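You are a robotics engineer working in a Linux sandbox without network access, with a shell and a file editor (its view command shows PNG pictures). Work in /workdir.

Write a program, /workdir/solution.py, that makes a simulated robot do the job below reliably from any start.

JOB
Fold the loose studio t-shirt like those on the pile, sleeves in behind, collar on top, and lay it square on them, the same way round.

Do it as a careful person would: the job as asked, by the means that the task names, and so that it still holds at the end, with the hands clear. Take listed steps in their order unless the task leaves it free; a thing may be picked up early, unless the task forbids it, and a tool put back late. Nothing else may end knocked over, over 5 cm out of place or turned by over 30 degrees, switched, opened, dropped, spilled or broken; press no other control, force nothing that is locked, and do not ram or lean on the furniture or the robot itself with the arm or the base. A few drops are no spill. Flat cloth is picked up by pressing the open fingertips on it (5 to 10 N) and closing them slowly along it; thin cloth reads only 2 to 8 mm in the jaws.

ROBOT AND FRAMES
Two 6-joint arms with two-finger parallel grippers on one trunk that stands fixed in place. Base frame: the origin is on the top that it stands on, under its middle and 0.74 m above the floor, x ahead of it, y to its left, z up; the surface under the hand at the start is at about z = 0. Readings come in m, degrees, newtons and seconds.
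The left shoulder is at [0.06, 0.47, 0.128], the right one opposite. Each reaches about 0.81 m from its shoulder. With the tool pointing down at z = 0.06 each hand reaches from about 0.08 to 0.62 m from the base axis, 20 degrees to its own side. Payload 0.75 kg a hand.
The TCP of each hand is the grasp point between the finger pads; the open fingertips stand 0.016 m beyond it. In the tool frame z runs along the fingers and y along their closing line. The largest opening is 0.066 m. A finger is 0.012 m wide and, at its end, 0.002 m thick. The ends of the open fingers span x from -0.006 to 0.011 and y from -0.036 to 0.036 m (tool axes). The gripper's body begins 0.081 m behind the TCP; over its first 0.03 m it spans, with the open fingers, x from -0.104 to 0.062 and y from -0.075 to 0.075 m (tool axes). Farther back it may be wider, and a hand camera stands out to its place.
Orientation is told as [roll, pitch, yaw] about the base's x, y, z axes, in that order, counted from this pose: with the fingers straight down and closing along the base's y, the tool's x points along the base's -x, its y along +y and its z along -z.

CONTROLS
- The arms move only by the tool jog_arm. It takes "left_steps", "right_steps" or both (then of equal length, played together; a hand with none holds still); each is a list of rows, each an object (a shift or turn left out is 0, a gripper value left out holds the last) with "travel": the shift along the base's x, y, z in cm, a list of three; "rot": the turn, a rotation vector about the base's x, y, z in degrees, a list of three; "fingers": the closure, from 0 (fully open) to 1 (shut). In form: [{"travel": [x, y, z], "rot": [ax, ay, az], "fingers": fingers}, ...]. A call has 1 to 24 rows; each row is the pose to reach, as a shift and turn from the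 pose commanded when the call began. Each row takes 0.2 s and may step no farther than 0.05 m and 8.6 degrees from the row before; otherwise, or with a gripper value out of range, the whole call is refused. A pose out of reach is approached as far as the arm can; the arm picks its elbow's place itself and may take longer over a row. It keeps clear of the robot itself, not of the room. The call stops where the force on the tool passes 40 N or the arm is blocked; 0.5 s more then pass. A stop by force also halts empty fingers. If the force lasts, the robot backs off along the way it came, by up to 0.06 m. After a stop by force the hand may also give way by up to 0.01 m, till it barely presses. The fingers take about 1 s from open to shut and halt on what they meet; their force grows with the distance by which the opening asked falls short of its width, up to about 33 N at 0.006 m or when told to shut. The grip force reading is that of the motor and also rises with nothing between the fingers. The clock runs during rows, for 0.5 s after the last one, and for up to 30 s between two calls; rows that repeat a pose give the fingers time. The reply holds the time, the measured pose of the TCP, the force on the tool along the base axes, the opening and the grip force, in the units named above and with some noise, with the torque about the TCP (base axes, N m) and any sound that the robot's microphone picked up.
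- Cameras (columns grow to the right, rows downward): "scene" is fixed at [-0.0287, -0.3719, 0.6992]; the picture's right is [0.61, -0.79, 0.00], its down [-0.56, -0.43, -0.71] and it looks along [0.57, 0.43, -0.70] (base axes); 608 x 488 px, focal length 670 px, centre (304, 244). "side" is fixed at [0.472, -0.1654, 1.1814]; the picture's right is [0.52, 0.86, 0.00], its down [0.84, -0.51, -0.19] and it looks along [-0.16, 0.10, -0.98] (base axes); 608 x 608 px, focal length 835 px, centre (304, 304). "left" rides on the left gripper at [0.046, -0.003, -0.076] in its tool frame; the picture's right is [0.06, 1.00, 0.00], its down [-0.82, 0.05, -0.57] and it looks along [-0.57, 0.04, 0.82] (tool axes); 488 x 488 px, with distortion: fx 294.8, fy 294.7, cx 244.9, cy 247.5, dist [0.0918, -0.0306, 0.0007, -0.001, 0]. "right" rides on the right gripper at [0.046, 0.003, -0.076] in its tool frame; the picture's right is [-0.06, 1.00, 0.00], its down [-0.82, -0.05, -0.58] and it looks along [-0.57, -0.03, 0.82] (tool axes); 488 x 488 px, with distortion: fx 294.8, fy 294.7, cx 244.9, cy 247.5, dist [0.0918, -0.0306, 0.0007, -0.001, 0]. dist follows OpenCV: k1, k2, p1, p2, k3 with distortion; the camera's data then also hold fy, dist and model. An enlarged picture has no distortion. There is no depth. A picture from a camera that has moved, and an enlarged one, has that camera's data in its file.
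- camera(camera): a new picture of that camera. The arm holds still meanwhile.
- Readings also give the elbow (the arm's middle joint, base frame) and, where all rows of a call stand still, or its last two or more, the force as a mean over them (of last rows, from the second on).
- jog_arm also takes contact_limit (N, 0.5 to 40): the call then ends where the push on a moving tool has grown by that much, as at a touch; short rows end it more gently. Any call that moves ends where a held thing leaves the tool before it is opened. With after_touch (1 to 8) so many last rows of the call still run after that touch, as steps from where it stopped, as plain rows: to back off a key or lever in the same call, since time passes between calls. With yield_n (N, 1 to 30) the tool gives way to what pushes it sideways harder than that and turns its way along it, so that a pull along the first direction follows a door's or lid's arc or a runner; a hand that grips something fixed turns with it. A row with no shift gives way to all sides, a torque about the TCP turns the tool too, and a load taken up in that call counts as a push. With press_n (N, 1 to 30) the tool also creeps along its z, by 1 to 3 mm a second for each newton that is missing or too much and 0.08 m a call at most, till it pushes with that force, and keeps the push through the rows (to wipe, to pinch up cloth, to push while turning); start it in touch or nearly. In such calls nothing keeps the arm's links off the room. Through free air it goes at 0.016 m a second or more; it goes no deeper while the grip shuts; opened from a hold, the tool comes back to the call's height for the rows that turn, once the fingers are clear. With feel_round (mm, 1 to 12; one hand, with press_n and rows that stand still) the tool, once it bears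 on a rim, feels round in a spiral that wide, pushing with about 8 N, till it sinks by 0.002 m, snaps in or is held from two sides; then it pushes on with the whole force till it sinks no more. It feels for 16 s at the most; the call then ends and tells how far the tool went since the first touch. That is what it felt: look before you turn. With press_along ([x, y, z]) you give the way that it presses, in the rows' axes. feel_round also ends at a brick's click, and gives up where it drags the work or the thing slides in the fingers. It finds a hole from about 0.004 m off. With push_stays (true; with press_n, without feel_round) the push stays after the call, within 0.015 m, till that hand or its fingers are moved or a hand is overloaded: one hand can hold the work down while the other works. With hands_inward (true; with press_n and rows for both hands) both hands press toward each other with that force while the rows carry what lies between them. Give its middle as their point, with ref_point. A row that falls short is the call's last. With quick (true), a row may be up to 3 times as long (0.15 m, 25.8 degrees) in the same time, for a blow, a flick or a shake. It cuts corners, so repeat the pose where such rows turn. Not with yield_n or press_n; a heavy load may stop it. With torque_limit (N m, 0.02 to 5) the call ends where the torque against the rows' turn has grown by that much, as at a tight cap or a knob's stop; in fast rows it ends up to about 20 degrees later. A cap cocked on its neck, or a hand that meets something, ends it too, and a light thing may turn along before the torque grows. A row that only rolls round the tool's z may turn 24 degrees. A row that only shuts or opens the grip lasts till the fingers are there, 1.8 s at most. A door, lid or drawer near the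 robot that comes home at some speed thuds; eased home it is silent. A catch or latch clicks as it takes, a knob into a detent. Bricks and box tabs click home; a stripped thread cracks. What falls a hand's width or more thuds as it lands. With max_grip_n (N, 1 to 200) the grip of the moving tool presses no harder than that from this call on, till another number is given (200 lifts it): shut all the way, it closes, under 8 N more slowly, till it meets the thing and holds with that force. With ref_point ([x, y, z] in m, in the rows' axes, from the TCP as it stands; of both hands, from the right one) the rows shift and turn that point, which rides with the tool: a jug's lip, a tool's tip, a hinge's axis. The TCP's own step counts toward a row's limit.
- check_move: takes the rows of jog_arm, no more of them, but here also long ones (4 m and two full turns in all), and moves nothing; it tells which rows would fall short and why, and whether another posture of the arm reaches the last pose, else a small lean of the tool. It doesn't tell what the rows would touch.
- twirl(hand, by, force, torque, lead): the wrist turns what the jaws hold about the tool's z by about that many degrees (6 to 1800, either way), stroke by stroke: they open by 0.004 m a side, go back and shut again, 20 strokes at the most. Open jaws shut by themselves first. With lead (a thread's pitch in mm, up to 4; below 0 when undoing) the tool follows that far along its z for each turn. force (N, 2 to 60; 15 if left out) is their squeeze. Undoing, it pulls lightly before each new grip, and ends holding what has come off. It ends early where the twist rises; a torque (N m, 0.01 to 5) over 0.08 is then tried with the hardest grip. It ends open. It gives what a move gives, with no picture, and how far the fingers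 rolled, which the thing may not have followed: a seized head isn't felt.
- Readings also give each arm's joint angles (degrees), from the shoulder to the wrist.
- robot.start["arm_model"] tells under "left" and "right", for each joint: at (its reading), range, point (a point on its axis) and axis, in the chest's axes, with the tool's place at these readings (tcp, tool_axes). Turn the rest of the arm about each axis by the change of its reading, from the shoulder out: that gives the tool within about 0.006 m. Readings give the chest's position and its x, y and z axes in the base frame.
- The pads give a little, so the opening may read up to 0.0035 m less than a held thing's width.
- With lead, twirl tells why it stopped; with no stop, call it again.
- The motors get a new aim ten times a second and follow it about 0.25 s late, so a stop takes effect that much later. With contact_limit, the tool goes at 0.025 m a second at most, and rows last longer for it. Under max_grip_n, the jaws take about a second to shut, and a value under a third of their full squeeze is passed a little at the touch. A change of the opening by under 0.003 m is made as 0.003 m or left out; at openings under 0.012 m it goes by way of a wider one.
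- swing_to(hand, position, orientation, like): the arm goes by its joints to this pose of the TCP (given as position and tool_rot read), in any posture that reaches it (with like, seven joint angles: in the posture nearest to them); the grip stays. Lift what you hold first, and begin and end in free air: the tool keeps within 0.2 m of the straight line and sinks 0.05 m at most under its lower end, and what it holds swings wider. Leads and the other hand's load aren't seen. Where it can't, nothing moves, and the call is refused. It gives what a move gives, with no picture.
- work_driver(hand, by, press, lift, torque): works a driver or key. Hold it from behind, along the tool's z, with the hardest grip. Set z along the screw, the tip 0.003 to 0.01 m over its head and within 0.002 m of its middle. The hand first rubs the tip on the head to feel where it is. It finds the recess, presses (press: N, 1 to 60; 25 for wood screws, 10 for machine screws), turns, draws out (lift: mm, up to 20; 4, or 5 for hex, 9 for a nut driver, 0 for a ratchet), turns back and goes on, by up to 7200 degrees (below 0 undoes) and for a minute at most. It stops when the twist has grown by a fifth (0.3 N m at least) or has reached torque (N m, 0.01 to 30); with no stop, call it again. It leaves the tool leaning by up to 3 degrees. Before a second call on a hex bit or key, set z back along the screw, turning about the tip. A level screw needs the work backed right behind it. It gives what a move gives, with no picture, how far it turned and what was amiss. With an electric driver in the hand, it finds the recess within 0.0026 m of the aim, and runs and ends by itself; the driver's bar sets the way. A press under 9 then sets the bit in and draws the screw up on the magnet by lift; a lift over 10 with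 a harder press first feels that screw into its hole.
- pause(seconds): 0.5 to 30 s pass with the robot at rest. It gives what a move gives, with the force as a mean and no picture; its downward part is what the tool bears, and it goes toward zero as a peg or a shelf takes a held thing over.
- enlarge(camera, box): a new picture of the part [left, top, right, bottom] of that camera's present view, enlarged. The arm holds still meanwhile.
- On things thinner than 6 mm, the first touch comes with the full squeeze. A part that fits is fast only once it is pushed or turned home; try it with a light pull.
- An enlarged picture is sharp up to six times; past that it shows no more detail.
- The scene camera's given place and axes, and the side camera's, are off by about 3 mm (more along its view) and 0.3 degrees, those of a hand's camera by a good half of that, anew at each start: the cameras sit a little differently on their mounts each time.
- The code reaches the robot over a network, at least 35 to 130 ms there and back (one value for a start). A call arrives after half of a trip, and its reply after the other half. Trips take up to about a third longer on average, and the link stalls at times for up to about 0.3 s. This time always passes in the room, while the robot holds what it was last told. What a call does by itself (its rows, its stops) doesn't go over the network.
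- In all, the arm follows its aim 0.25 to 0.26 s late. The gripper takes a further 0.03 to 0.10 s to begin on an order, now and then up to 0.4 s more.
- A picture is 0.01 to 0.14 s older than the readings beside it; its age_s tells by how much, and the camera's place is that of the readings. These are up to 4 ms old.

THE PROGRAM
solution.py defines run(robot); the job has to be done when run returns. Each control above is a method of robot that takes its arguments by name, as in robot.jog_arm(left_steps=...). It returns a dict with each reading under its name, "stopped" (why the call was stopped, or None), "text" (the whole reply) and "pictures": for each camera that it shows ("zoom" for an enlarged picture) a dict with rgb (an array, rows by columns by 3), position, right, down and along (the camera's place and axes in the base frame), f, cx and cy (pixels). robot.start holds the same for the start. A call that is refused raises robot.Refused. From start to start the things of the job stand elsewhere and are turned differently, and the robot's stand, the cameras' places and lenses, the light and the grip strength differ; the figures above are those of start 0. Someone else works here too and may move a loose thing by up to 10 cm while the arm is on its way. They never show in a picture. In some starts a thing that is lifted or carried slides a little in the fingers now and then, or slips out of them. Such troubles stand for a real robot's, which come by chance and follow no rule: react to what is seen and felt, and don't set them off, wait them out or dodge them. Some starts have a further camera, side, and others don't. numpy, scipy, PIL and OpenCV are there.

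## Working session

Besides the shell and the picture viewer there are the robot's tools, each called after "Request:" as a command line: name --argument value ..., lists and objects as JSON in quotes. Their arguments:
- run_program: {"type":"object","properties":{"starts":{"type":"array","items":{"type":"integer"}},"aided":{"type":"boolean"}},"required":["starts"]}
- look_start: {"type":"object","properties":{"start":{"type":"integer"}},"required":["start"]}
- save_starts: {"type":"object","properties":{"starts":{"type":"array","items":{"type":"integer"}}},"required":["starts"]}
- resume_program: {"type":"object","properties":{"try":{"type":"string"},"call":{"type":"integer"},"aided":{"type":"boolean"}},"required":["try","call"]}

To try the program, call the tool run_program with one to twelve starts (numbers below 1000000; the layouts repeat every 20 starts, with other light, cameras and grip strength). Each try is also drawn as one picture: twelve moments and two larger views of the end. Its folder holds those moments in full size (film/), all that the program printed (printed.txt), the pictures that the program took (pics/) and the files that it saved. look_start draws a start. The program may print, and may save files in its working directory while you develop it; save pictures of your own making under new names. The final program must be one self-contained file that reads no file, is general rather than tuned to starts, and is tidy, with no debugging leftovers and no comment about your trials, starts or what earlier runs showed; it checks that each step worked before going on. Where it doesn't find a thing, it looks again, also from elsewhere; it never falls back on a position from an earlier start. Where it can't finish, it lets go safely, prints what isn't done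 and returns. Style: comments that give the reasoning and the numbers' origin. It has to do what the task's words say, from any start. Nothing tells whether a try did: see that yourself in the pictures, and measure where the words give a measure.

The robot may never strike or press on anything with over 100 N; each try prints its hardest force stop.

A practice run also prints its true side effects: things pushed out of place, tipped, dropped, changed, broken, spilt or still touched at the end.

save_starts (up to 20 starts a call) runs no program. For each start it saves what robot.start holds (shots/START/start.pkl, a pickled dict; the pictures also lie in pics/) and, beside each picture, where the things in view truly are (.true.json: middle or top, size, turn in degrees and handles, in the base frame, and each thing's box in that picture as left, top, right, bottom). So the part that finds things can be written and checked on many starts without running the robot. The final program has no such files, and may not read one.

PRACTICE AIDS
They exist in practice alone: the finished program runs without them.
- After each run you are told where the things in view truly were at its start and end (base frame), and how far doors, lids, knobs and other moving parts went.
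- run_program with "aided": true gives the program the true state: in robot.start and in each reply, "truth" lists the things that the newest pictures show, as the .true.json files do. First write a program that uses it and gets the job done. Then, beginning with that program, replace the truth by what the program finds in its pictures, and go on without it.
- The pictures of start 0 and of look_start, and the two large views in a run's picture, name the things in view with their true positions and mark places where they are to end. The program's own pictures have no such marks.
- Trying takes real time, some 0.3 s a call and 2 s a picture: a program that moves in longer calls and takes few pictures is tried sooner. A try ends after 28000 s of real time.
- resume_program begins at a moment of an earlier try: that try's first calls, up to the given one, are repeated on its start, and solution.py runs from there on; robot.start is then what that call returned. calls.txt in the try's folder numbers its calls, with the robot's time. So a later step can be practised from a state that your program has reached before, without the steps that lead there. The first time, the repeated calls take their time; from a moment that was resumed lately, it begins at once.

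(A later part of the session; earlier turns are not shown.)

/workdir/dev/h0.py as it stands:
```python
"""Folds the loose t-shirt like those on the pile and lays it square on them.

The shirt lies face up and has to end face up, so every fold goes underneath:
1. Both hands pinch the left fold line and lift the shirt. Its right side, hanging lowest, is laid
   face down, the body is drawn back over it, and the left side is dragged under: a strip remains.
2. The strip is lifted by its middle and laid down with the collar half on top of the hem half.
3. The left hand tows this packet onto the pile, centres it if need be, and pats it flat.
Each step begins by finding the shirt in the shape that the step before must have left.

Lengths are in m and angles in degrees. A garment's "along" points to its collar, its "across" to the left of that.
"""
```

View /workdir/view/m1.png

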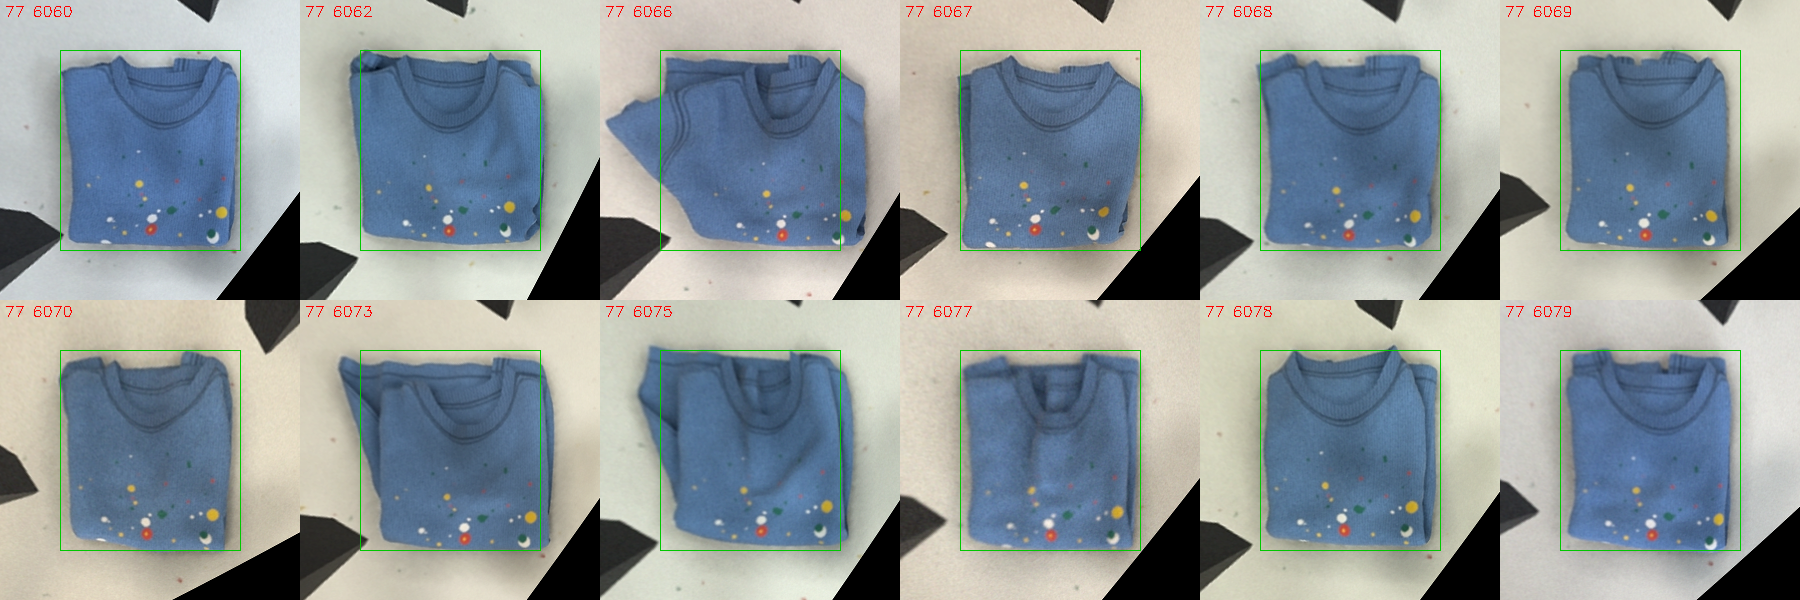

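View /workdir/view/m.png

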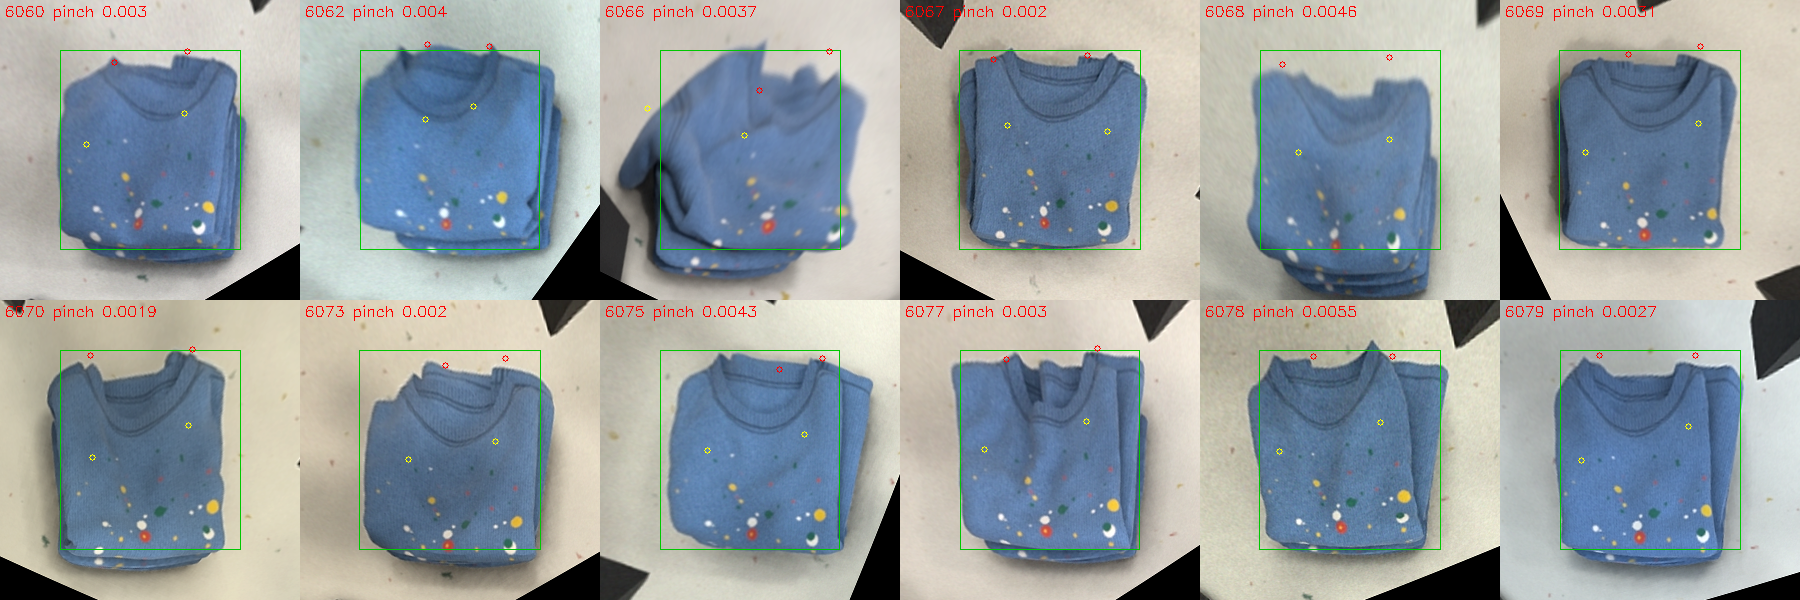

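```bash
cd /workdir/dev; cat mk.sh; wc -l h0.py m3.py p2.py j9.py j10.py dbg1.py; cat j9.py
```

```text
#!/bin/bash
cd /workdir/dev; cat "$@" > /workdir/solution.py; python3 -m py_compile /workdir/solution.py && echo built; date
   11 h0.py
  302 m3.py
  242 p2.py
  377 j9.py
  381 j10.py
   63 dbg1.py
 1376 total

# ----------------------------------------------------------------- the job

ANY_HEADING = range(-180, 180, 10)
ATTEMPTS = 4

# The folds are laid where both arms reach the whole length of the shirt, well short of the pile.
STRIP_PLACE = np.array([0.335, -0.075, 0.0])
PACKET_PLACE = np.array([0.34, -0.055, 0.0])
# An idle hand waits out of the other one's way and view.
PARK = {'left': (np.array([0.32, 0.24, 0.22]), tool(-45)), 'right': (np.array([0.3, -0.33, 0.22]), tool(40))}
# Looks at these places cover the part of the top on which the left hand can lay something down.
LEFT_ZONES = [np.array([x, y, 0.0]) for x, y in ((0.28, 0.24), (0.42, 0.24), (0.2, 0.2), (0.35, 0.4))]

# Where the hands pinch the flat shirt, as (along, across): by the hem and by the shoulder, just inside the left
# edge of a strip as wide as the pile. Jaws opened to PIN_GAP gather a pleat thick enough to carry the shirt.
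PINS = {'left': (-0.1835, 0.076), 'right': (0.1555, 0.08)}
PIN_GAP = 0.042
# The pins' way down from their highest point, as (across, up) from the strip's middle. In the first OUTWARD rows
# they go to the right, so that the hanging right side lands face down up to its fold line. In the others they come
# back on an arc about that line, which lays the body over it and drags the left side, hanging from the pins, under.
# The shoulder's arc is the higher one, since its sleeve has to trail instead of crumpling.
SWING = {
    'left': [(0.06, 0.298), (-0.034, 0.22), (-0.103, 0.165), (-0.148, 0.129), (-0.115, 0.123),
             (-0.069, 0.085), (-0.033, 0.047), (0.007, 0.032), (0.043, 0.026), (0.074, 0.016)],
    'right': [(0.06, 0.308), (-0.034, 0.229), (-0.096, 0.18), (-0.139, 0.15), (-0.105, 0.146),
              (-0.064, 0.123), (-0.026, 0.105), (0.009, 0.075), (0.041, 0.044), (0.067, 0.016)]}
OUTWARD = 4
# Where the hands pinch the strip, as (along, across). Wide open jaws there reach the lower edge of the right sleeve,
# which lies lowest and covers the left one: held with the fold, neither can droop and roll the shoulders out.
CREASE = {'left': (0.014, 0.021), 'right': (0.014, -0.034)}

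INSET = 0.029      # wide open jaws this far inside an edge have one fingertip just beyond it: they take all layers
GATHER = 0.018     # closing there draws the rest of the packet this far toward the hand
PILE_HALF = np.array([0.0995, 0.09])       # half the flat shirt's length folded once; half the pile's width
TOLERANCE = 0.025                          # of the edges of a neat stack


def edge_at(piece, outline, ahead, side):
    """How far to the left (side 1) or right (-1) of its middle the edge of piece runs, so far ahead."""
    near = (np.abs(outline[:, 0] - ahead) < 0.025) & (np.abs(outline[:, 1] - side * piece.width / 2) < 0.03)
    return np.median(outline[near, 1]) if near.any() else side * piece.width / 2


def shifted(way, shift):
    return {h: (tip + shift, rot) for h, (tip, rot) in way.items()}


class Job:
    def __init__(self, robot):
        self.hands = Hands(robot)
        self.eyes = Eyes(robot, self.hands)
        self.pile = None
        self.fold = None        # the partly folded shirt, as last seen or laid
        self.span = None        # the widest measure of the folded shirt
        self.taken = {}         # where the hands that are at the cloth took it

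    # ---- looking

    def watch(self, hand, target, distance):
        """A view of target from that hand, the other one being parked."""
        way = {**PARK, hand: self.hands.arm[hand].lookout(target, distance)}
        self.hands.move(way, step=0.045, gap=OPEN)
        return self.eyes.look(hand)

    def find_shirt(self):
        """The flat shirt. The fixed cameras place it; until the pile is known its outline also sets them all right."""
        eyes = self.eyes
        for attempt in range(ATTEMPTS):
            left = self.watch('left', STRIP_PLACE + [0.04 * attempt, 0, 0], 0.48)
            fixed = eyes.look(*eyes.fixed)
            known = [self.pile] if self.pile else []
            shirt = eyes.find(FLAT, fixed, ANY_HEADING, known) or eyes.find(FLAT, left, ANY_HEADING, known)
            if shirt is None:
                continue
            right = self.watch('right', shirt.centre, 0.5)
            views = left + right + fixed + eyes.look('left')
            if not known:
                for view in left + right:
                    eyes.aim(view, shirt)
            shirt, = eyes.fit(views, [shirt], known, cameras=() if known else list(eyes.spread))
            piles = [p for p in [eyes.search(PILE, views, ANY_HEADING, [shirt])] if p]
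            if min(eyes.agreement(v, shirt, piles) for v in (left, right, views)) > 0.7:
                return shirt
        raise Trouble('no shirt was found lying flat')

    def find_pile(self, shirt):
        """Look down on the pile; the print lies at the end away from the collar."""
        eyes = self.eyes
        targets = ([self.pile.centre] if self.pile else []) + LEFT_ZONES
        for _ in range(2 * len(LEFT_ZONES)):
            if not targets:
                break
            target = targets.pop(0)
            views = self.watch('left', target + PILE_TOP * UP, 0.38)
            pile = eyes.find(PILE, views, ANY_HEADING, [shirt])
            if pile is None:
                continue
            dots = eyes.printed(views, pile)
            if np.linalg.norm(pile.centre - target) > 0.04:
                targets.insert(0, pile.centre)
            elif dots is not None:
                # The bright dots lie mostly to one side: 25 degrees off the shirt's length.
                quarters = np.round(wrap(heading_of(-dots) - 25 - pile.heading) / 90)
                pile = Piece(PILE, [*pile.centre[:2], wrap(pile.heading + 90 * quarters), *PILE.size])
                self.pile, = eyes.fit(views, [pile], [shirt])
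                if eyes.agreement(views, self.pile, [shirt]) > 0.75:
                    return
        raise Trouble('the pile was not found')

    def find_fold(self, distance):
        """The partly folded shirt and its outline. Finding it in its new shape shows that the fold worked."""
        eyes, laid = self.eyes, self.fold
        for _ in range(ATTEMPTS):
            target = self.fold.centre
            # The errors of several views largely cancel in the fit; the outline is taken from the steepest.
            views = self.watch('left', target, distance) + eyes.look(*eyes.fixed)
            steep = self.watch('right', target, distance)
            piece = eyes.find(laid.shape, views + steep, laid.heading + np.arange(-40, 41, 10), [self.pile])
            if piece is None:
                continue
            self.fold = piece
            if np.linalg.norm(piece.centre - target) < 0.05 and eyes.agreement(steep, piece, [self.pile]) > 0.5:
                return piece, eyes.outline(steep, piece, [self.pile])
        raise Trouble('the shirt was not found in the shape that the last fold should have left')

    def stack_outline(self):
        """The outline of the pile with the shirt on it, from the pile's middle."""
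        stack = Piece(STACK, self.pile.values)
        for distance in (0.43, 0.36, 0.5):
            views = self.watch('left', stack.at(0, 0, PILE_TOP), distance)
            outline = self.eyes.outline(views, stack, rim=0.15)
            if len(outline) > 30:
                return outline
        raise Trouble('the pile was lost from sight')

    # ---- taking and letting go

    def take(self, grips, gap, least, pieces=()):
        """Pinch the cloth at grips and lift it a little, unless one of the pieces has been moved meanwhile.

        A pinch thinner than least (one value, or one a hand) has missed layers. Gives where the cloth was taken.
        """
        hands = self.hands
        hands.move(shifted(grips, 0.075 * UP), step=0.04, gap=gap)
        views = self.eyes.look(*self.eyes.fixed) if pieces else []
        for piece in pieces:
            others = [p for p in (*pieces, self.pile) if p is not piece]
            if self.eyes.agreement(views, piece, others, unseen=1) < 0.45:
                hands.move(shifted(grips, 0.16 * UP))
                raise Again('something was moved')
        self.taken = grips
        if (hands.pinch(grips, gap) < least).any():
            raise Again('the pinch was too thin')
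        touched = {h: hands.tip(h)[0] for h in grips}
        self.taken = {h: (np.r_[touched[h][:2], tip[2]], rot) for h, (tip, rot) in grips.items()}
        hands.holding = set(grips)
        hands.move(shifted(self.taken, 0.04 * UP))
        if (np.array([hands.width(h) for h in grips]) < 0.7 * least).any():
            raise Again('layers slipped out of the pinch')
        return touched

    def let_go(self, gap, *ways):
        """Open the hands that are at the cloth and take them away through ways."""
        self.hands.holding = set()
        self.hands.fingers(self.taken, gap)
        self.taken = {}
        for way in ways:
            self.hands.move(way, step=0.04, free=way is ways[-1])

    def put_back(self):
        """Break off: lay down what is still held where it was taken, and lift the hands clear."""
        hands, taken = self.hands, self.taken
        if taken:
            lifted, hands.holding = hands.holding, set()
            if lifted and any(hands.width(h) > EMPTY for h in taken):
                hands.move(shifted(taken, 0.04 * UP), shifted(taken, 0.008 * UP), free=False)
            self.let_go(0.05, shifted({h: hands.tip(h) for h in taken}, 0.12 * UP))

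    # ---- the steps

    def bring_nearer(self, shirt):
        """Draw the flat shirt toward the left arm till that hand can pinch upright. Gives whether it was drawn.

        A slanted pinch at the hem leaves its corner sticking out of the folds.
        """
        hands = self.hands
        # Drawn by the sleeve and the hem on the side that leads, the shirt stays flat.
        tips = {'left': shirt.at(0.095, 0.185, 0.002), 'right': shirt.at(-0.175, 0.12, 0.002)}
        toward = axes(heading_of(hands.arm['left'].shoulder - tips['right']))[0]
        cuff = np.array([shirt.at(0.1, 0.238), shirt.at(0.018, 0.187)])
        draw, pin = 0, shirt.at(*PINS['left'], 0.002)
        for farther in (0.04, 0.055, 0.07):
            heading, lean = hands.arm['left'].grip(pin + draw * toward, shirt.heading)
            upright = heading == shirt.heading and lean <= 0
            if upright or self.pile.distance(cuff + farther * toward).min() < 0.02:
                break
            draw = farther
        if not draw:
            return False
        grips = {h: (tip, tool(*hands.arm[h].grip(tip, shirt.heading))) for h, tip in tips.items()}
        hands.move(shifted(grips, 0.18 * UP), step=0.045)
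        self.take(grips, 0.036, 0.0015, [shirt])
        end = shifted(self.taken, (draw - 0.01) * toward)       # the pinch and the lift make up the rest
        hands.move(shifted(end, 0.04 * UP), shifted(end, 0.006 * UP), free=False)
        self.let_go(0.04, shifted(end, 0.12 * UP))
        hands.move({'right': PARK['right']}, step=0.045)
        return True

    def fold_sides(self, attempt):
        """Fold both sides with their sleeves in behind, leaving a strip at STRIP_PLACE with its collar ahead."""
        hands = self.hands
        shirt = self.find_shirt()
        self.find_pile(shirt)
        if self.bring_nearer(shirt):
            shirt = self.find_shirt()
        slants = {h: hands.arm[h].grip(shirt.at(*PINS[h], 0.002), shirt.heading) for h in HANDS}
        # Jaws that close at a slant are set farther in, so that both fingertips stay on the cloth.
        inward = {h: SIDE[h] * PIN_GAP / 4 * abs(np.sin(np.radians(slants[h][0] - shirt.heading))) for h in HANDS}
        grips = {h: (shirt.at(*PINS[h], 0.002) + inward[h] * shirt.along, tool(*slants[h])) for h in HANDS}
        # The right hand comes in from its own side, clear of the left one.
        hands.move({h: (p + 0.18 * UP - 0.04 * (h == 'right') * shirt.across, r) for h, (p, r) in grips.items()},
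                   step=0.045)
        taken = self.take(grips, PIN_GAP + 0.004 * attempt, 0.0024, [shirt])
        # The hands keep the fold line between them just taut.
        pins = {h: shirt.local(taken[h])[0] + inward[h] - SIDE[h] * 0.002 for h in HANDS}
        # Pressed on the flat shirt a hand reads 0.005 m high. Half of any difference is an error of its height,
        # which would shift the fold line; the other half is the joints' give.
        raised = {h: np.clip((taken[h][2] - 0.005) / 2, -0.004, 0.004) for h in HANDS}

        def held(places, share=1.0):
            """The hands with their pins at places (across, up), that share of the way from the shirt to the strip."""
            centre = shirt.centre + share * (STRIP_PLACE - shirt.centre)
            along, across = axes((1 - share) * shirt.heading)
            way = {}
            for h, (side, z) in zip(HANDS, places):
                heading, lean = slants[h][0] - share * shirt.heading, slants[h][1]
                rot = tool(heading, lean)
                if h == 'left':     # leaned toward its own shoulder, it reaches the far end of the swing
                    rot = turn(-18 * share * along) @ tool(heading, lean * (1 - share))
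                way[h] = (centre + pins[h] * along + side * across + (z + raised[h]) * UP, rot)
            return way
        # From 0.36 m up the right sleeve, 0.32 m from the pins, hangs free.
        hands.move(*[held([(PINS[h][1] + share * (0.095 - PINS[h][1]), z) for h in HANDS], share)
                     for share, z in ((0.3, 0.142), (0.6, 0.222), (0.85, 0.3), (1, 0.36))], step=0.04)
        hands.fingers(HANDS, None, None, None)      # the cloth stops swaying
        swing = [held(places) for places in zip(*SWING.values())]
        # Each halt lets the hands learn their miss, which changes as the joints reverse.
        for leg in (swing[:2], swing[2:OUTWARD], swing[OUTWARD:-1]):
            hands.move(*leg)
        hands.move(swing[-1], free=False)
        # Leaving outward draws the pleats open.
        self.let_go(0.03, held([(0.089, 0.047), (0.09, 0.047)]), held([(0.101, 0.112), (0.095, 0.112)]))
        self.fold = Piece(STRIP, [*STRIP_PLACE[:2], 0, *STRIP.size])

    def fold_in_half(self, attempt):
        """Fold the strip's hem half under its collar half, leaving a packet at PACKET_PLACE."""
        hands = self.hands
        strip, _ = self.find_fold(0.48)
        # The jaws close along the strip; leaning outward keeps the two hands' bodies apart.
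        # Each attempt goes a little nearer to the edges, where the flaps lie more surely.
        grips = {h: (strip.at(along - 0.003 * attempt, across + SIDE[h] * 0.005 * attempt, 0.006),
                     tool(strip.heading - 90 * SIDE[h], 34)) for h, (along, across) in CREASE.items()}
        hands.move({h: (strip.at(0, SIDE[h] * 0.19, 0.16), grips[h][1]) for h in HANDS}, step=0.045)
        # The body alone reads up to 0.004 m. That will do on the left; the right hand must have the flap too.
        taken = self.take(grips, OPEN, np.array([0.0024, 0.0048 - 0.0006 * attempt]), [strip])
        middle = (taken['left'] + taken['right']) / 2 * [1, 1, 0]
        reach = np.linalg.norm((taken['left'] - taken['right'])[:2]) / 2
        # Turned like the pile as far as both arms can, but never to the right, which would swing the right flap open.
        heading = np.clip(self.pile.heading, 0, 20)

        def held(ahead, z, aside=0, roll=0, share=1.0, out=0.004):
            """The hands with the fold so far ahead of the packet's middle, up and aside, pulling outward by out."""
            yaw = share * (heading - strip.heading)
            along, across = axes(strip.heading + yaw)
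            centre = middle + share * (PACKET_PLACE - middle) + ahead * along + aside * across + z * UP
            return {h: (centre + SIDE[h] * (reach + out) * across, turn(-roll * across) @ turn(yaw * UP) @ grips[h][1])
                    for h in HANDS}
        # Forward at a low slope first, so that the hem half closes on the sleeves, and up till both halves just
        # hang free. Then back and down on an arc, so that the cloth is laid out taut from its two ends. The hem
        # lands first, and a little to the left: it will lag by that much as it is towed over the pile's edge.
        hands.move(held(0.07, 0.085, share=0.3), held(0.16, 0.125, share=0.6), held(0.23, 0.17, 0.01),
                   held(0.2, 0.215, 0.015))
        hands.move(held(0.175, 0.185, 0.015), held(0.1, 0.155, -0.003, 4), held(0.02, 0.11, -0.003, 9),
                   held(-0.057, 0.042, roll=12), step=0.049, free=False)
        # The fingers leave backward, which draws the pleat out into a plain fold.
        self.let_go(0.03, held(-0.11, 0.047, roll=12), held(-0.11, 0.087, roll=12, out=0.02),
                    held(-0.11, 0.152, roll=12, out=0.13))
        self.fold = Piece(PACKET, [*PACKET_PLACE[:2], heading, *PACKET.size])

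    def lay_on_pile(self, attempt):
        """Tow the packet by its left edge up onto the pile, which is beyond the right hand's reach."""
        hands = self.hands
        packet, outline = self.find_fold(0.4)
        self.span = np.ptp(outline[:, 1])
        self.find_pile(packet)
        pile = self.pile
        # A towed packet swings in behind the hand, so the pinch lies on the line of the tow through its middle.
        slant = 0.7 * np.clip(wrap(heading_of(pile.centre - packet.centre) - heading_of(pile.across)), -20, 45)
        ahead = 0.002 - (packet.width / 2 - INSET) * np.tan(np.radians(slant))
        aside = edge_at(packet, outline, ahead, 1) - INSET
        # The slight lean puts the outer fingertip on the top while the inner one is on the packet.
        tip, rot = packet.at(ahead, aside, 0.006), turn(-5 * packet.along) @ tool(packet.heading)
        hands.move({'left': (tip + 0.18 * UP, rot)}, step=0.045)
        self.take({'left': (tip, rot)}, OPEN, 0.005 - 0.0007 * attempt, [packet, pile])
        # The heavier collar end lags by some 2.5 degrees and 0.006 m.
        onward = axes(pile.heading + slant + 2.5)[1]
        end = pile.at(ahead + 0.006, aside - GATHER)

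        def held(short, z):
            return {'left': (end - short * onward + z * UP, turn((pile.heading - packet.heading) * UP) @ rot)}
        try:
            # High enough to ride over the pile's edge, low enough for the packet to keep its shape.
            hands.move(held(0.2, 0.07), held(0.13, 0.09), held(0.07, 0.098), held(0.03, 0.098), held(0.005, 0.08),
                       held(0, 0.06), step=0.04, free=False)
        except Again:
            # A packet that slipped out well over the pile is left to the centring.
            if pile.distance(hands.tip('left')[0][None])[0] > -0.04:
                raise
        self.let_go(0.05, held(-0.02, 0.07), held(-0.02, 0.12))

    def centre_on_pile(self, attempt):
        """If the packet overhangs one side of the pile by nearly the tolerance, draw it over by its other edge."""
        hands, pile = self.hands, self.pile
        outline = self.stack_outline()
        ahead, farthest = outline[np.abs(outline[:, 1]).argmax()]
        side = -np.sign(farthest)
        # The other edge shows against the top only where it overhangs too; else it follows from the packet's width.
        other = (side * outline[:, 1]).max()
        other = other if other > PILE_HALF[1] + 0.007 else self.span - abs(farthest)
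        shift = (abs(farthest) - other) / 2
        if abs(farthest) < PILE_HALF[1] + 0.8 * TOLERANCE or shift < 0.012:
            return
        tip = pile.at(np.clip(ahead / 2, -0.03, 0.03), side * (other - 0.008 - INSET), PILE_TOP + 0.006)
        grip = {'left': (tip, turn(-5 * side * pile.along) @ tool(*hands.arm['left'].grip(tip, pile.heading)))}
        hands.move(shifted(grip, 0.14 * UP), step=0.045)
        self.take(grip, OPEN, 0.003)
        end = shifted(grip, side * (shift - 0.03) * pile.across)        # the pinch and the lift make up the rest
        hands.move(shifted(end, (0.03 + 0.4 * shift) * UP), shifted(end, 0.013 * UP), free=False)
        end = shifted(end, side * 0.02 * pile.across)
        self.let_go(0.05, shifted(end, 0.023 * UP), shifted(end, 0.08 * UP))

    def smooth(self, attempt):
        """Pat the shirt down to the thickness of those under it with the open fingertips."""
        pile = self.pile
        rot = tool(*self.hands.arm['left'].grip(pile.at(0, 0, PILE_TOP), pile.heading))
        spots = [(0.04, 0.04), (-0.01, 0.04), (-0.06, 0.04), (-0.06, -0.04), (-0.01, -0.04), (0.04, -0.04)]
        ways = [{'left': (pile.at(*spot, PILE_TOP + z), rot)} for spot in spots for z in (0.06, 0.015, 0.015, 0.06)]
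        self.hands.move(shifted(ways[0], 0.04 * UP), step=0.045, gap=0.05)
        self.hands.move(*ways, step=0.025)

    def do(self):
        for step in (self.fold_sides, self.fold_in_half, self.lay_on_pile, self.centre_on_pile, self.smooth):
            for attempt in range(ATTEMPTS):
                try:
                    step(attempt)
                    break
                except Again as reason:
                    if attempt == ATTEMPTS - 1:
                        raise
                    print('Trying again:', reason)
                    self.put_back()
        beyond = (np.abs(self.stack_outline()).max(0) - PILE_HALF).max()
        if beyond > TOLERANCE:
            raise Trouble(f'the stack stands out by {100 * beyond:.1f} cm from where the pile lay')


def run(robot):
    job = Job(robot)
    try:
        job.do()
    except (Trouble, robot.Refused) as trouble:
        print('Not done:', trouble)
        try:
            job.put_back()
        except (Trouble, robot.Refused):
            job.hands.fingers(HANDS, OPEN)
```

```bash
cd /workdir/dev; cat h0.py m3.py
```

```text
"""Folds the loose t-shirt like those on the pile and lays it square on them.

The shirt lies face up and has to end face up, so every fold goes underneath:
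1. Both hands pinch the left fold line and lift the shirt. Its right side, hanging lowest, is laid
   face down, the body is drawn back over it, and the left side is dragged under: a strip remains.
2. The strip is lifted by its middle and laid down with the collar half on top of the hem half.
3. The left hand tows this packet onto the pile, centres it if need be, and pats it flat.
Each step begins by finding the shirt in the shape that the step before must have left.

Lengths are in m and angles in degrees. A garment's "along" points to its collar, its "across" to the left of that.
"""
import cv2
import numpy as np
from scipy import ndimage, optimize
from scipy.spatial.transform import Rotation

HANDS = ('left', 'right')
SIDE = {'left': 1, 'right': -1}
UP = np.array([0.0, 0.0, 1.0])


class Trouble(Exception):
    """A step went wrong; the text says how."""


class Again(Trouble):
    """A step went wrong in a way that another attempt may mend."""


# ---------------------------------------------------------------- geometry


def unit(a):
    return a / np.linalg.norm(a)


def axes(heading):
    """Level unit vectors along a heading (degrees from base x) and to its left."""
    c, s = np.cos(np.radians(heading)), np.sin(np.radians(heading))
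    return np.array([c, s, 0.0]), np.array([-s, c, 0.0])


def heading_of(a):
    return np.degrees(np.arctan2(a[1], a[0]))


def wrap(angle):
    return (angle + 180) % 360 - 180


def turn(vector):
    """Rotation matrix of a rotation vector in degrees."""
    return cv2.Rodrigues(np.radians(np.asarray(vector, float)))[0]


def turn_between(a, b):
    """Rotation vector (degrees, base axes) that takes orientation a to b."""
    return Rotation.from_matrix(b @ a.T).as_rotvec(degrees=True)


FINGERS_DOWN = np.diag([-1.0, 1.0, -1.0])


def tool(heading, lean=0.0):
    """Tool that closes across the heading, its fingers leaning along it."""
    return turn(-lean * axes(heading)[1]) @ turn(heading * UP) @ FINGERS_DOWN


def between(start, goal, step):
    """Even steps from start to goal ({hand: (position, rot)}), none over step (m) or a row's turn."""
    spins = {h: turn_between(start[h][1], goal[h][1]) for h in goal}
    count = max(max(np.linalg.norm(goal[h][0] - start[h][0]) / step, np.linalg.norm(spins[h]) / 8.3) for h in goal)
    count = max(1, int(np.ceil(count)))
    for k in np.arange(1, count + 1) / count:
        yield {h: (start[h][0] + k * (goal[h][0] - start[h][0]), turn(k * spins[h]) @ start[h][1]) for h in goal}


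# -------------------------------------------------------------------- arms

TIP = 0.016        # fingertips beyond the TCP
OPEN = 0.066       # widest opening
EMPTY = 0.0012     # jaws that read less hold no cloth


class Arm:
    """Kinematics of one arm, and where its soft joints come to rest."""

    # Measured on this type of arm: a joint trails its command by so many degrees in the direction of
    # travel (friction), and sags by so many degrees for each metre of the levers named in trail().
    FRICTION = np.array([0.14, 1.07, 0.32, 0.2, 0.1, 0.0])
    SAG = (-5.2, 6.6, -1.2, 4.3)

    def __init__(self, model, chest):
        self.joints = [j for j, a in enumerate(model['axis']) if np.any(a)]
        self.zero = np.array(model['at'])[self.joints]
        self.axis = [unit(np.array(model['axis'][j])) for j in self.joints]
        self.point = np.array(model['point'])[self.joints] + chest
        self.tcp = np.array(model['tcp']) + chest
        self.axes = np.array(model['tool_axes']).T
        self.shoulder, elbow, wrist = self.point[[1, 2, 4]]
        self.upper, self.fore, self.hand = (
            np.linalg.norm(d) for d in (elbow - self.shoulder, wrist - elbow, self.tcp - wrist))

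    def chain(self, q):
        """TCP, tool axes and the joints' points and axes at joint angles q."""
        rot, shift, points, dirs = np.eye(3), np.zeros(3), [], []
        for axis, point, angle in zip(self.axis, self.point, q - self.zero):
            points.append(rot @ point + shift)
            dirs.append(rot @ axis)
            step = turn(axis * angle)
            shift, rot = rot @ (point - step @ point) + shift, rot @ step
        return rot @ self.tcp + shift, rot @ self.axes, np.array(points), np.array(dirs)

    def misread(self, q, bias):
        """(spin, shift) that take places on the hand as read to the true ones, the joints being off by bias."""
        read, true = self.chain(q), self.chain(q + bias)
        spin = true[1] @ read[1].T
        return spin, true[0] - spin @ read[0]

    def follow(self, q, tcp, rot):
        """Joint angles for a pose near that of q (damped Newton steps)."""
        for _ in range(3):
            p, r, points, dirs = self.chain(q)
            jac = np.hstack([np.cross(dirs, p - points), dirs]).T
            miss = np.r_[tcp - p, np.radians(turn_between(r, rot))]
            q = q + np.degrees(np.linalg.solve(jac.T @ jac + 1e-4 * np.eye(6), jac.T @ miss))
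        return q

    def trail(self, q, drift):
        """Command minus resting place of the TCP; drift is each joint's last direction (-1 to 1)."""
        p, _, points, dirs = self.chain(q)

        def lever(joint, load):
            return np.cross(load - points[joint], UP) @ dirs[joint]
        angles = self.FRICTION * drift
        angles[1] += self.SAG[0] * lever(1, points[2]) + self.SAG[1] * lever(1, points[4])
        angles[2] += self.SAG[2] * lever(2, points[4])
        angles[4] += self.SAG[3] * lever(4, p)
        return np.radians(angles) @ np.cross(dirs, p - points)

    def slack(self, tip, rot):
        """How far (about m) a fingertip pose lies inside the comfortable reach; below 0 it is outside."""
        wrist = tip - (TIP + self.hand) * rot[:, 2] - self.shoulder
        dist, out = np.linalg.norm(wrist), np.hypot(*wrist[:2])
        spare = self.upper + self.fore - 0.026 - dist      # keep the elbow off its stretched pose
        if spare < -0.02 or dist < 0.1:
            return min(spare, dist - 0.2)
        rise = np.arctan2(wrist[2], out) + np.arccos(
            (self.upper ** 2 + dist ** 2 - self.fore ** 2) / (2 * self.upper * dist))
        elbow = self.upper * np.r_[np.cos(rise) * wrist[:2] / out, np.sin(rise)]
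        bend = np.degrees(np.arccos(np.clip(unit(wrist - elbow) @ rot[:, 2], -1, 1)))
        # The wrist bends to 126 degrees and the upper arm sinks to about 10 above level. It must not
        # lean back past upright either: a wall may stand right behind the shoulder.
        return min(spare, (115 - bend) * 0.003, (np.degrees(rise) - 13) * 0.005, (92 - np.degrees(rise)) * 0.004)

    def eased(self, tip, rot):
        """rot, leaned from or toward the shoulder as little as the reach needs."""
        across = axes(heading_of(tip - self.shoulder))[1]
        tries = []
        for lean in sorted(range(-40, 71, 2), key=abs):
            tries.append(turn(-lean * across) @ rot)
            if self.slack(tip, tries[-1]) >= 0:
                return tries[-1]
        return max(tries, key=lambda r: self.slack(tip, r))

    def grip(self, tip, heading):
        """(heading, lean) of a tool in reach of tip whose fingertips both meet the top, near (heading, 0)."""
        def cost(choice):
            rot = tool(*choice)
            slack = min(self.slack(tip + z * UP, rot) for z in (0, 0.03))
            wrist = tip - (TIP + self.hand) * rot[:, 2]
            cramped = max(0, 0.17 - np.hypot(*wrist[:2]))       # by the trunk
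            sprawl = max(0, choice[1] - 32)                     # the forearm would come near the other hand
            return 2 * abs(choice[0] - heading) + abs(choice[1]) + 20 * sprawl + 1e4 * max(0, -slack) + 1e3 * cramped
        return min(((heading + s, l) for s in range(-60, 61, 5) for l in range(-12, 45, 4)), key=cost)

    def lookout(self, target, distance):
        """Fingertip pose from which the hand's camera sees target, as nearly from above as can be."""
        def pose(choice):
            heading = heading_of(target - self.shoulder) + choice[0]
            rot = tool(heading, choice[1])
            # The part of the picture that the fingers leave free lies about 16 degrees ahead of them.
            sight = turn(-16 * axes(heading)[1]) @ rot[:, 2]
            return target - distance * sight - rot @ [0.046, 0, -0.076 - TIP], rot

        def cost(choice):
            tip, rot = pose(choice)
            trunk = min(np.hypot(*p[:2]) for p in (tip, tip + rot @ [0.06, 0, -0.12]))
            cramped = max(0, 0.005 - self.slack(tip, rot)) + max(0, 0.17 - trunk)
            return abs(choice[1] + 16) + 0.1 * abs(choice[0]) + 1e4 * cramped
        swings = np.sign(self.shoulder[1]) * np.arange(-30, 91, 15)      # toward the working heading, straight ahead
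        return pose(min(((s, l) for s in swings for l in range(-25, 41, 5)), key=cost))


class Hands:
    """Moves the fingertips through given poses, making up for the joints' softness and bias."""

    def __init__(self, robot):
        self.robot, self.reading = robot, robot.start
        chest = np.array(robot.start['chest position'])
        self.arm = {h: Arm(robot.start['arm_model'][h], chest) for h in HANDS}
        self.bias = {h: np.zeros(6) for h in HANDS}        # true minus read joint angles
        self.sent = {h: self.read(h) for h in HANDS}       # the commanded pose
        self.drift = {h: np.zeros(6) for h in HANDS}
        self.offset = {}                                   # what Arm.trail leaves unexplained
        self.holding = set()
        self.learn(HANDS)

    def read(self, hand):
        rot = Rotation.from_euler('xyz', self.reading[hand + '_tool_rot'], degrees=True).as_matrix()
        return np.array(self.reading[hand + '_position'], float), rot @ FINGERS_DOWN

    def angles(self, hand):
        return np.array(self.reading[hand + '_joint angles'], float)[self.arm[hand].joints]

    def width(self, hand):
        return self.reading[hand + '_grip_width']

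    def pose(self, hand):
        """True place of the TCP, and the tool's axes as commanded."""
        spin, shift = self.arm[hand].misread(self.angles(hand), self.bias[hand])
        return spin @ self.read(hand)[0] + shift, spin @ self.sent[hand][1]

    def tip(self, hand):
        tcp, rot = self.pose(hand)
        return tcp + TIP * rot[:, 2], rot

    def learn(self, hands):
        for h in hands:
            self.offset[h] = self.sent[h][0] - self.read(h)[0] - self.arm[h].trail(self.angles(h), self.drift[h])

    def send(self, rows, **options):
        """Run rows, each {hand: (tcp, rot, opening or None)} as read. Gives how many of them ran."""
        hands = list(rows[0])
        for first in range(0, len(rows), 24):
            part = rows[first:first + 24]
            steps = {h + '_steps': [
                {'travel': ((p - self.sent[h][0]) * 100).tolist(), 'rot': turn_between(self.sent[h][1], r).tolist(),
                 **({} if gap is None else {'fingers': float(np.clip(1 - gap / OPEN, 0, 1))})}
                for p, r, gap in (row[h] for row in part)] for h in hands}
            self.reading = self.robot.jog_arm(**steps, **options)
            if self.reading['stopped'] or 'out of reach' in self.reading['text']:
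                self.sent.update({h: self.read(h) for h in hands})
                self.learn(hands)
                return first + int(np.argmin(
                    [sum(np.linalg.norm(row[h][0] - self.sent[h][0]) for h in hands) for row in part]))
            self.sent.update({h: part[-1][h][:2] for h in hands})
        return len(rows)

    def plan(self, ways, step, gap):
        """Rows through ways, and for each row the number of the way that it leads to."""
        now = {h: self.tip(h) for h in ways[0]}
        q = {h: self.arm[h].follow(self.angles(h), *self.pose(h)) for h in now}
        last = {h: self.sent[h] for h in now}
        rows, leads_to = [], []
        for number, way in enumerate(ways):
            goal = {h: (tip, self.arm[h].eased(tip, rot)) for h, (tip, rot) in way.items()}
            for poses in between(now, goal, step):
                aim = {}
                for h, (tip, rot) in poses.items():
                    arm = self.arm[h]
                    r = arm.eased(tip, rot)
                    p = tip - TIP * r[:, 2]
                    before, q[h] = q[h], arm.follow(q[h], p, r)
                    self.drift[h] = np.clip(self.drift[h] + (q[h] - before) / 0.3, -1, 1)
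                    spin, shift = arm.misread(q[h] - self.bias[h], self.bias[h])
                    aim[h] = (spin.T @ (p - shift) + arm.trail(q[h], self.drift[h]) + self.offset[h], spin.T @ r)
                for row in between(last, aim, 0.049):
                    rows.append({h: (*row[h], gap) for h in row})
                    leads_to.append(number)
                last = aim
            now = goal
        return rows, leads_to

    def move(self, *ways, step=0.03, gap=None, free=True):
        """Go through ways, each {hand: (fingertip, rot)}, in rows of about step (m).

        free says that the hands end in free air, so that their miss can be learned from.
        """
        gently = {}
        for _ in range(3):
            rows, leads_to = self.plan(ways, step, gap)
            ran = self.send(rows, **gently)
            for h in self.holding:
                if self.width(h) < EMPTY:
                    raise Again(f'the cloth slipped from the {h} hand')
            if ran == len(rows):
                if free:
                    self.learn(ways[0])
                return
            if self.reading['stopped'] and 'left the tool' not in self.reading['stopped']:
                if gently:
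                    raise Trouble('a hand met something')
                # The force is reckoned from the motors and may leap in free air, so feel the way on once, slowly.
                gently = dict(contact_limit=30)
            ways = ways[leads_to[ran]:]
            if len(ways) == 1 and all(np.linalg.norm(self.tip(h)[0] - p) < 0.012 for h, (p, _) in ways[0].items()):
                return
        raise Trouble('a pose is out of reach')

    def fingers(self, hands, *gaps, **options):
        self.send([{h: (*self.sent[h], gap) for h in hands} for gap in gaps], **options)

    def pinch(self, grips, gap):
        """From above grips, press the open fingertips on the cloth and close them along it. Gives the openings."""
        self.move({h: (p + 0.04 * UP, r) for h, (p, r) in grips.items()}, step=0.04, gap=gap)
        self.move({h: (p + 0.012 * UP, r) for h, (p, r) in grips.items()}, free=False)
        press = dict(press_n=8, press_along=[0, 0, -1])
        self.fingers(grips, *[gap] * 5, **press)
        self.fingers(grips, *np.arange(gap - 0.006, 0.012, -0.006), 0, **press)
        self.fingers(grips, 0)
        self.learn(grips)
        return np.array([self.width(h) for h in grips])
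```

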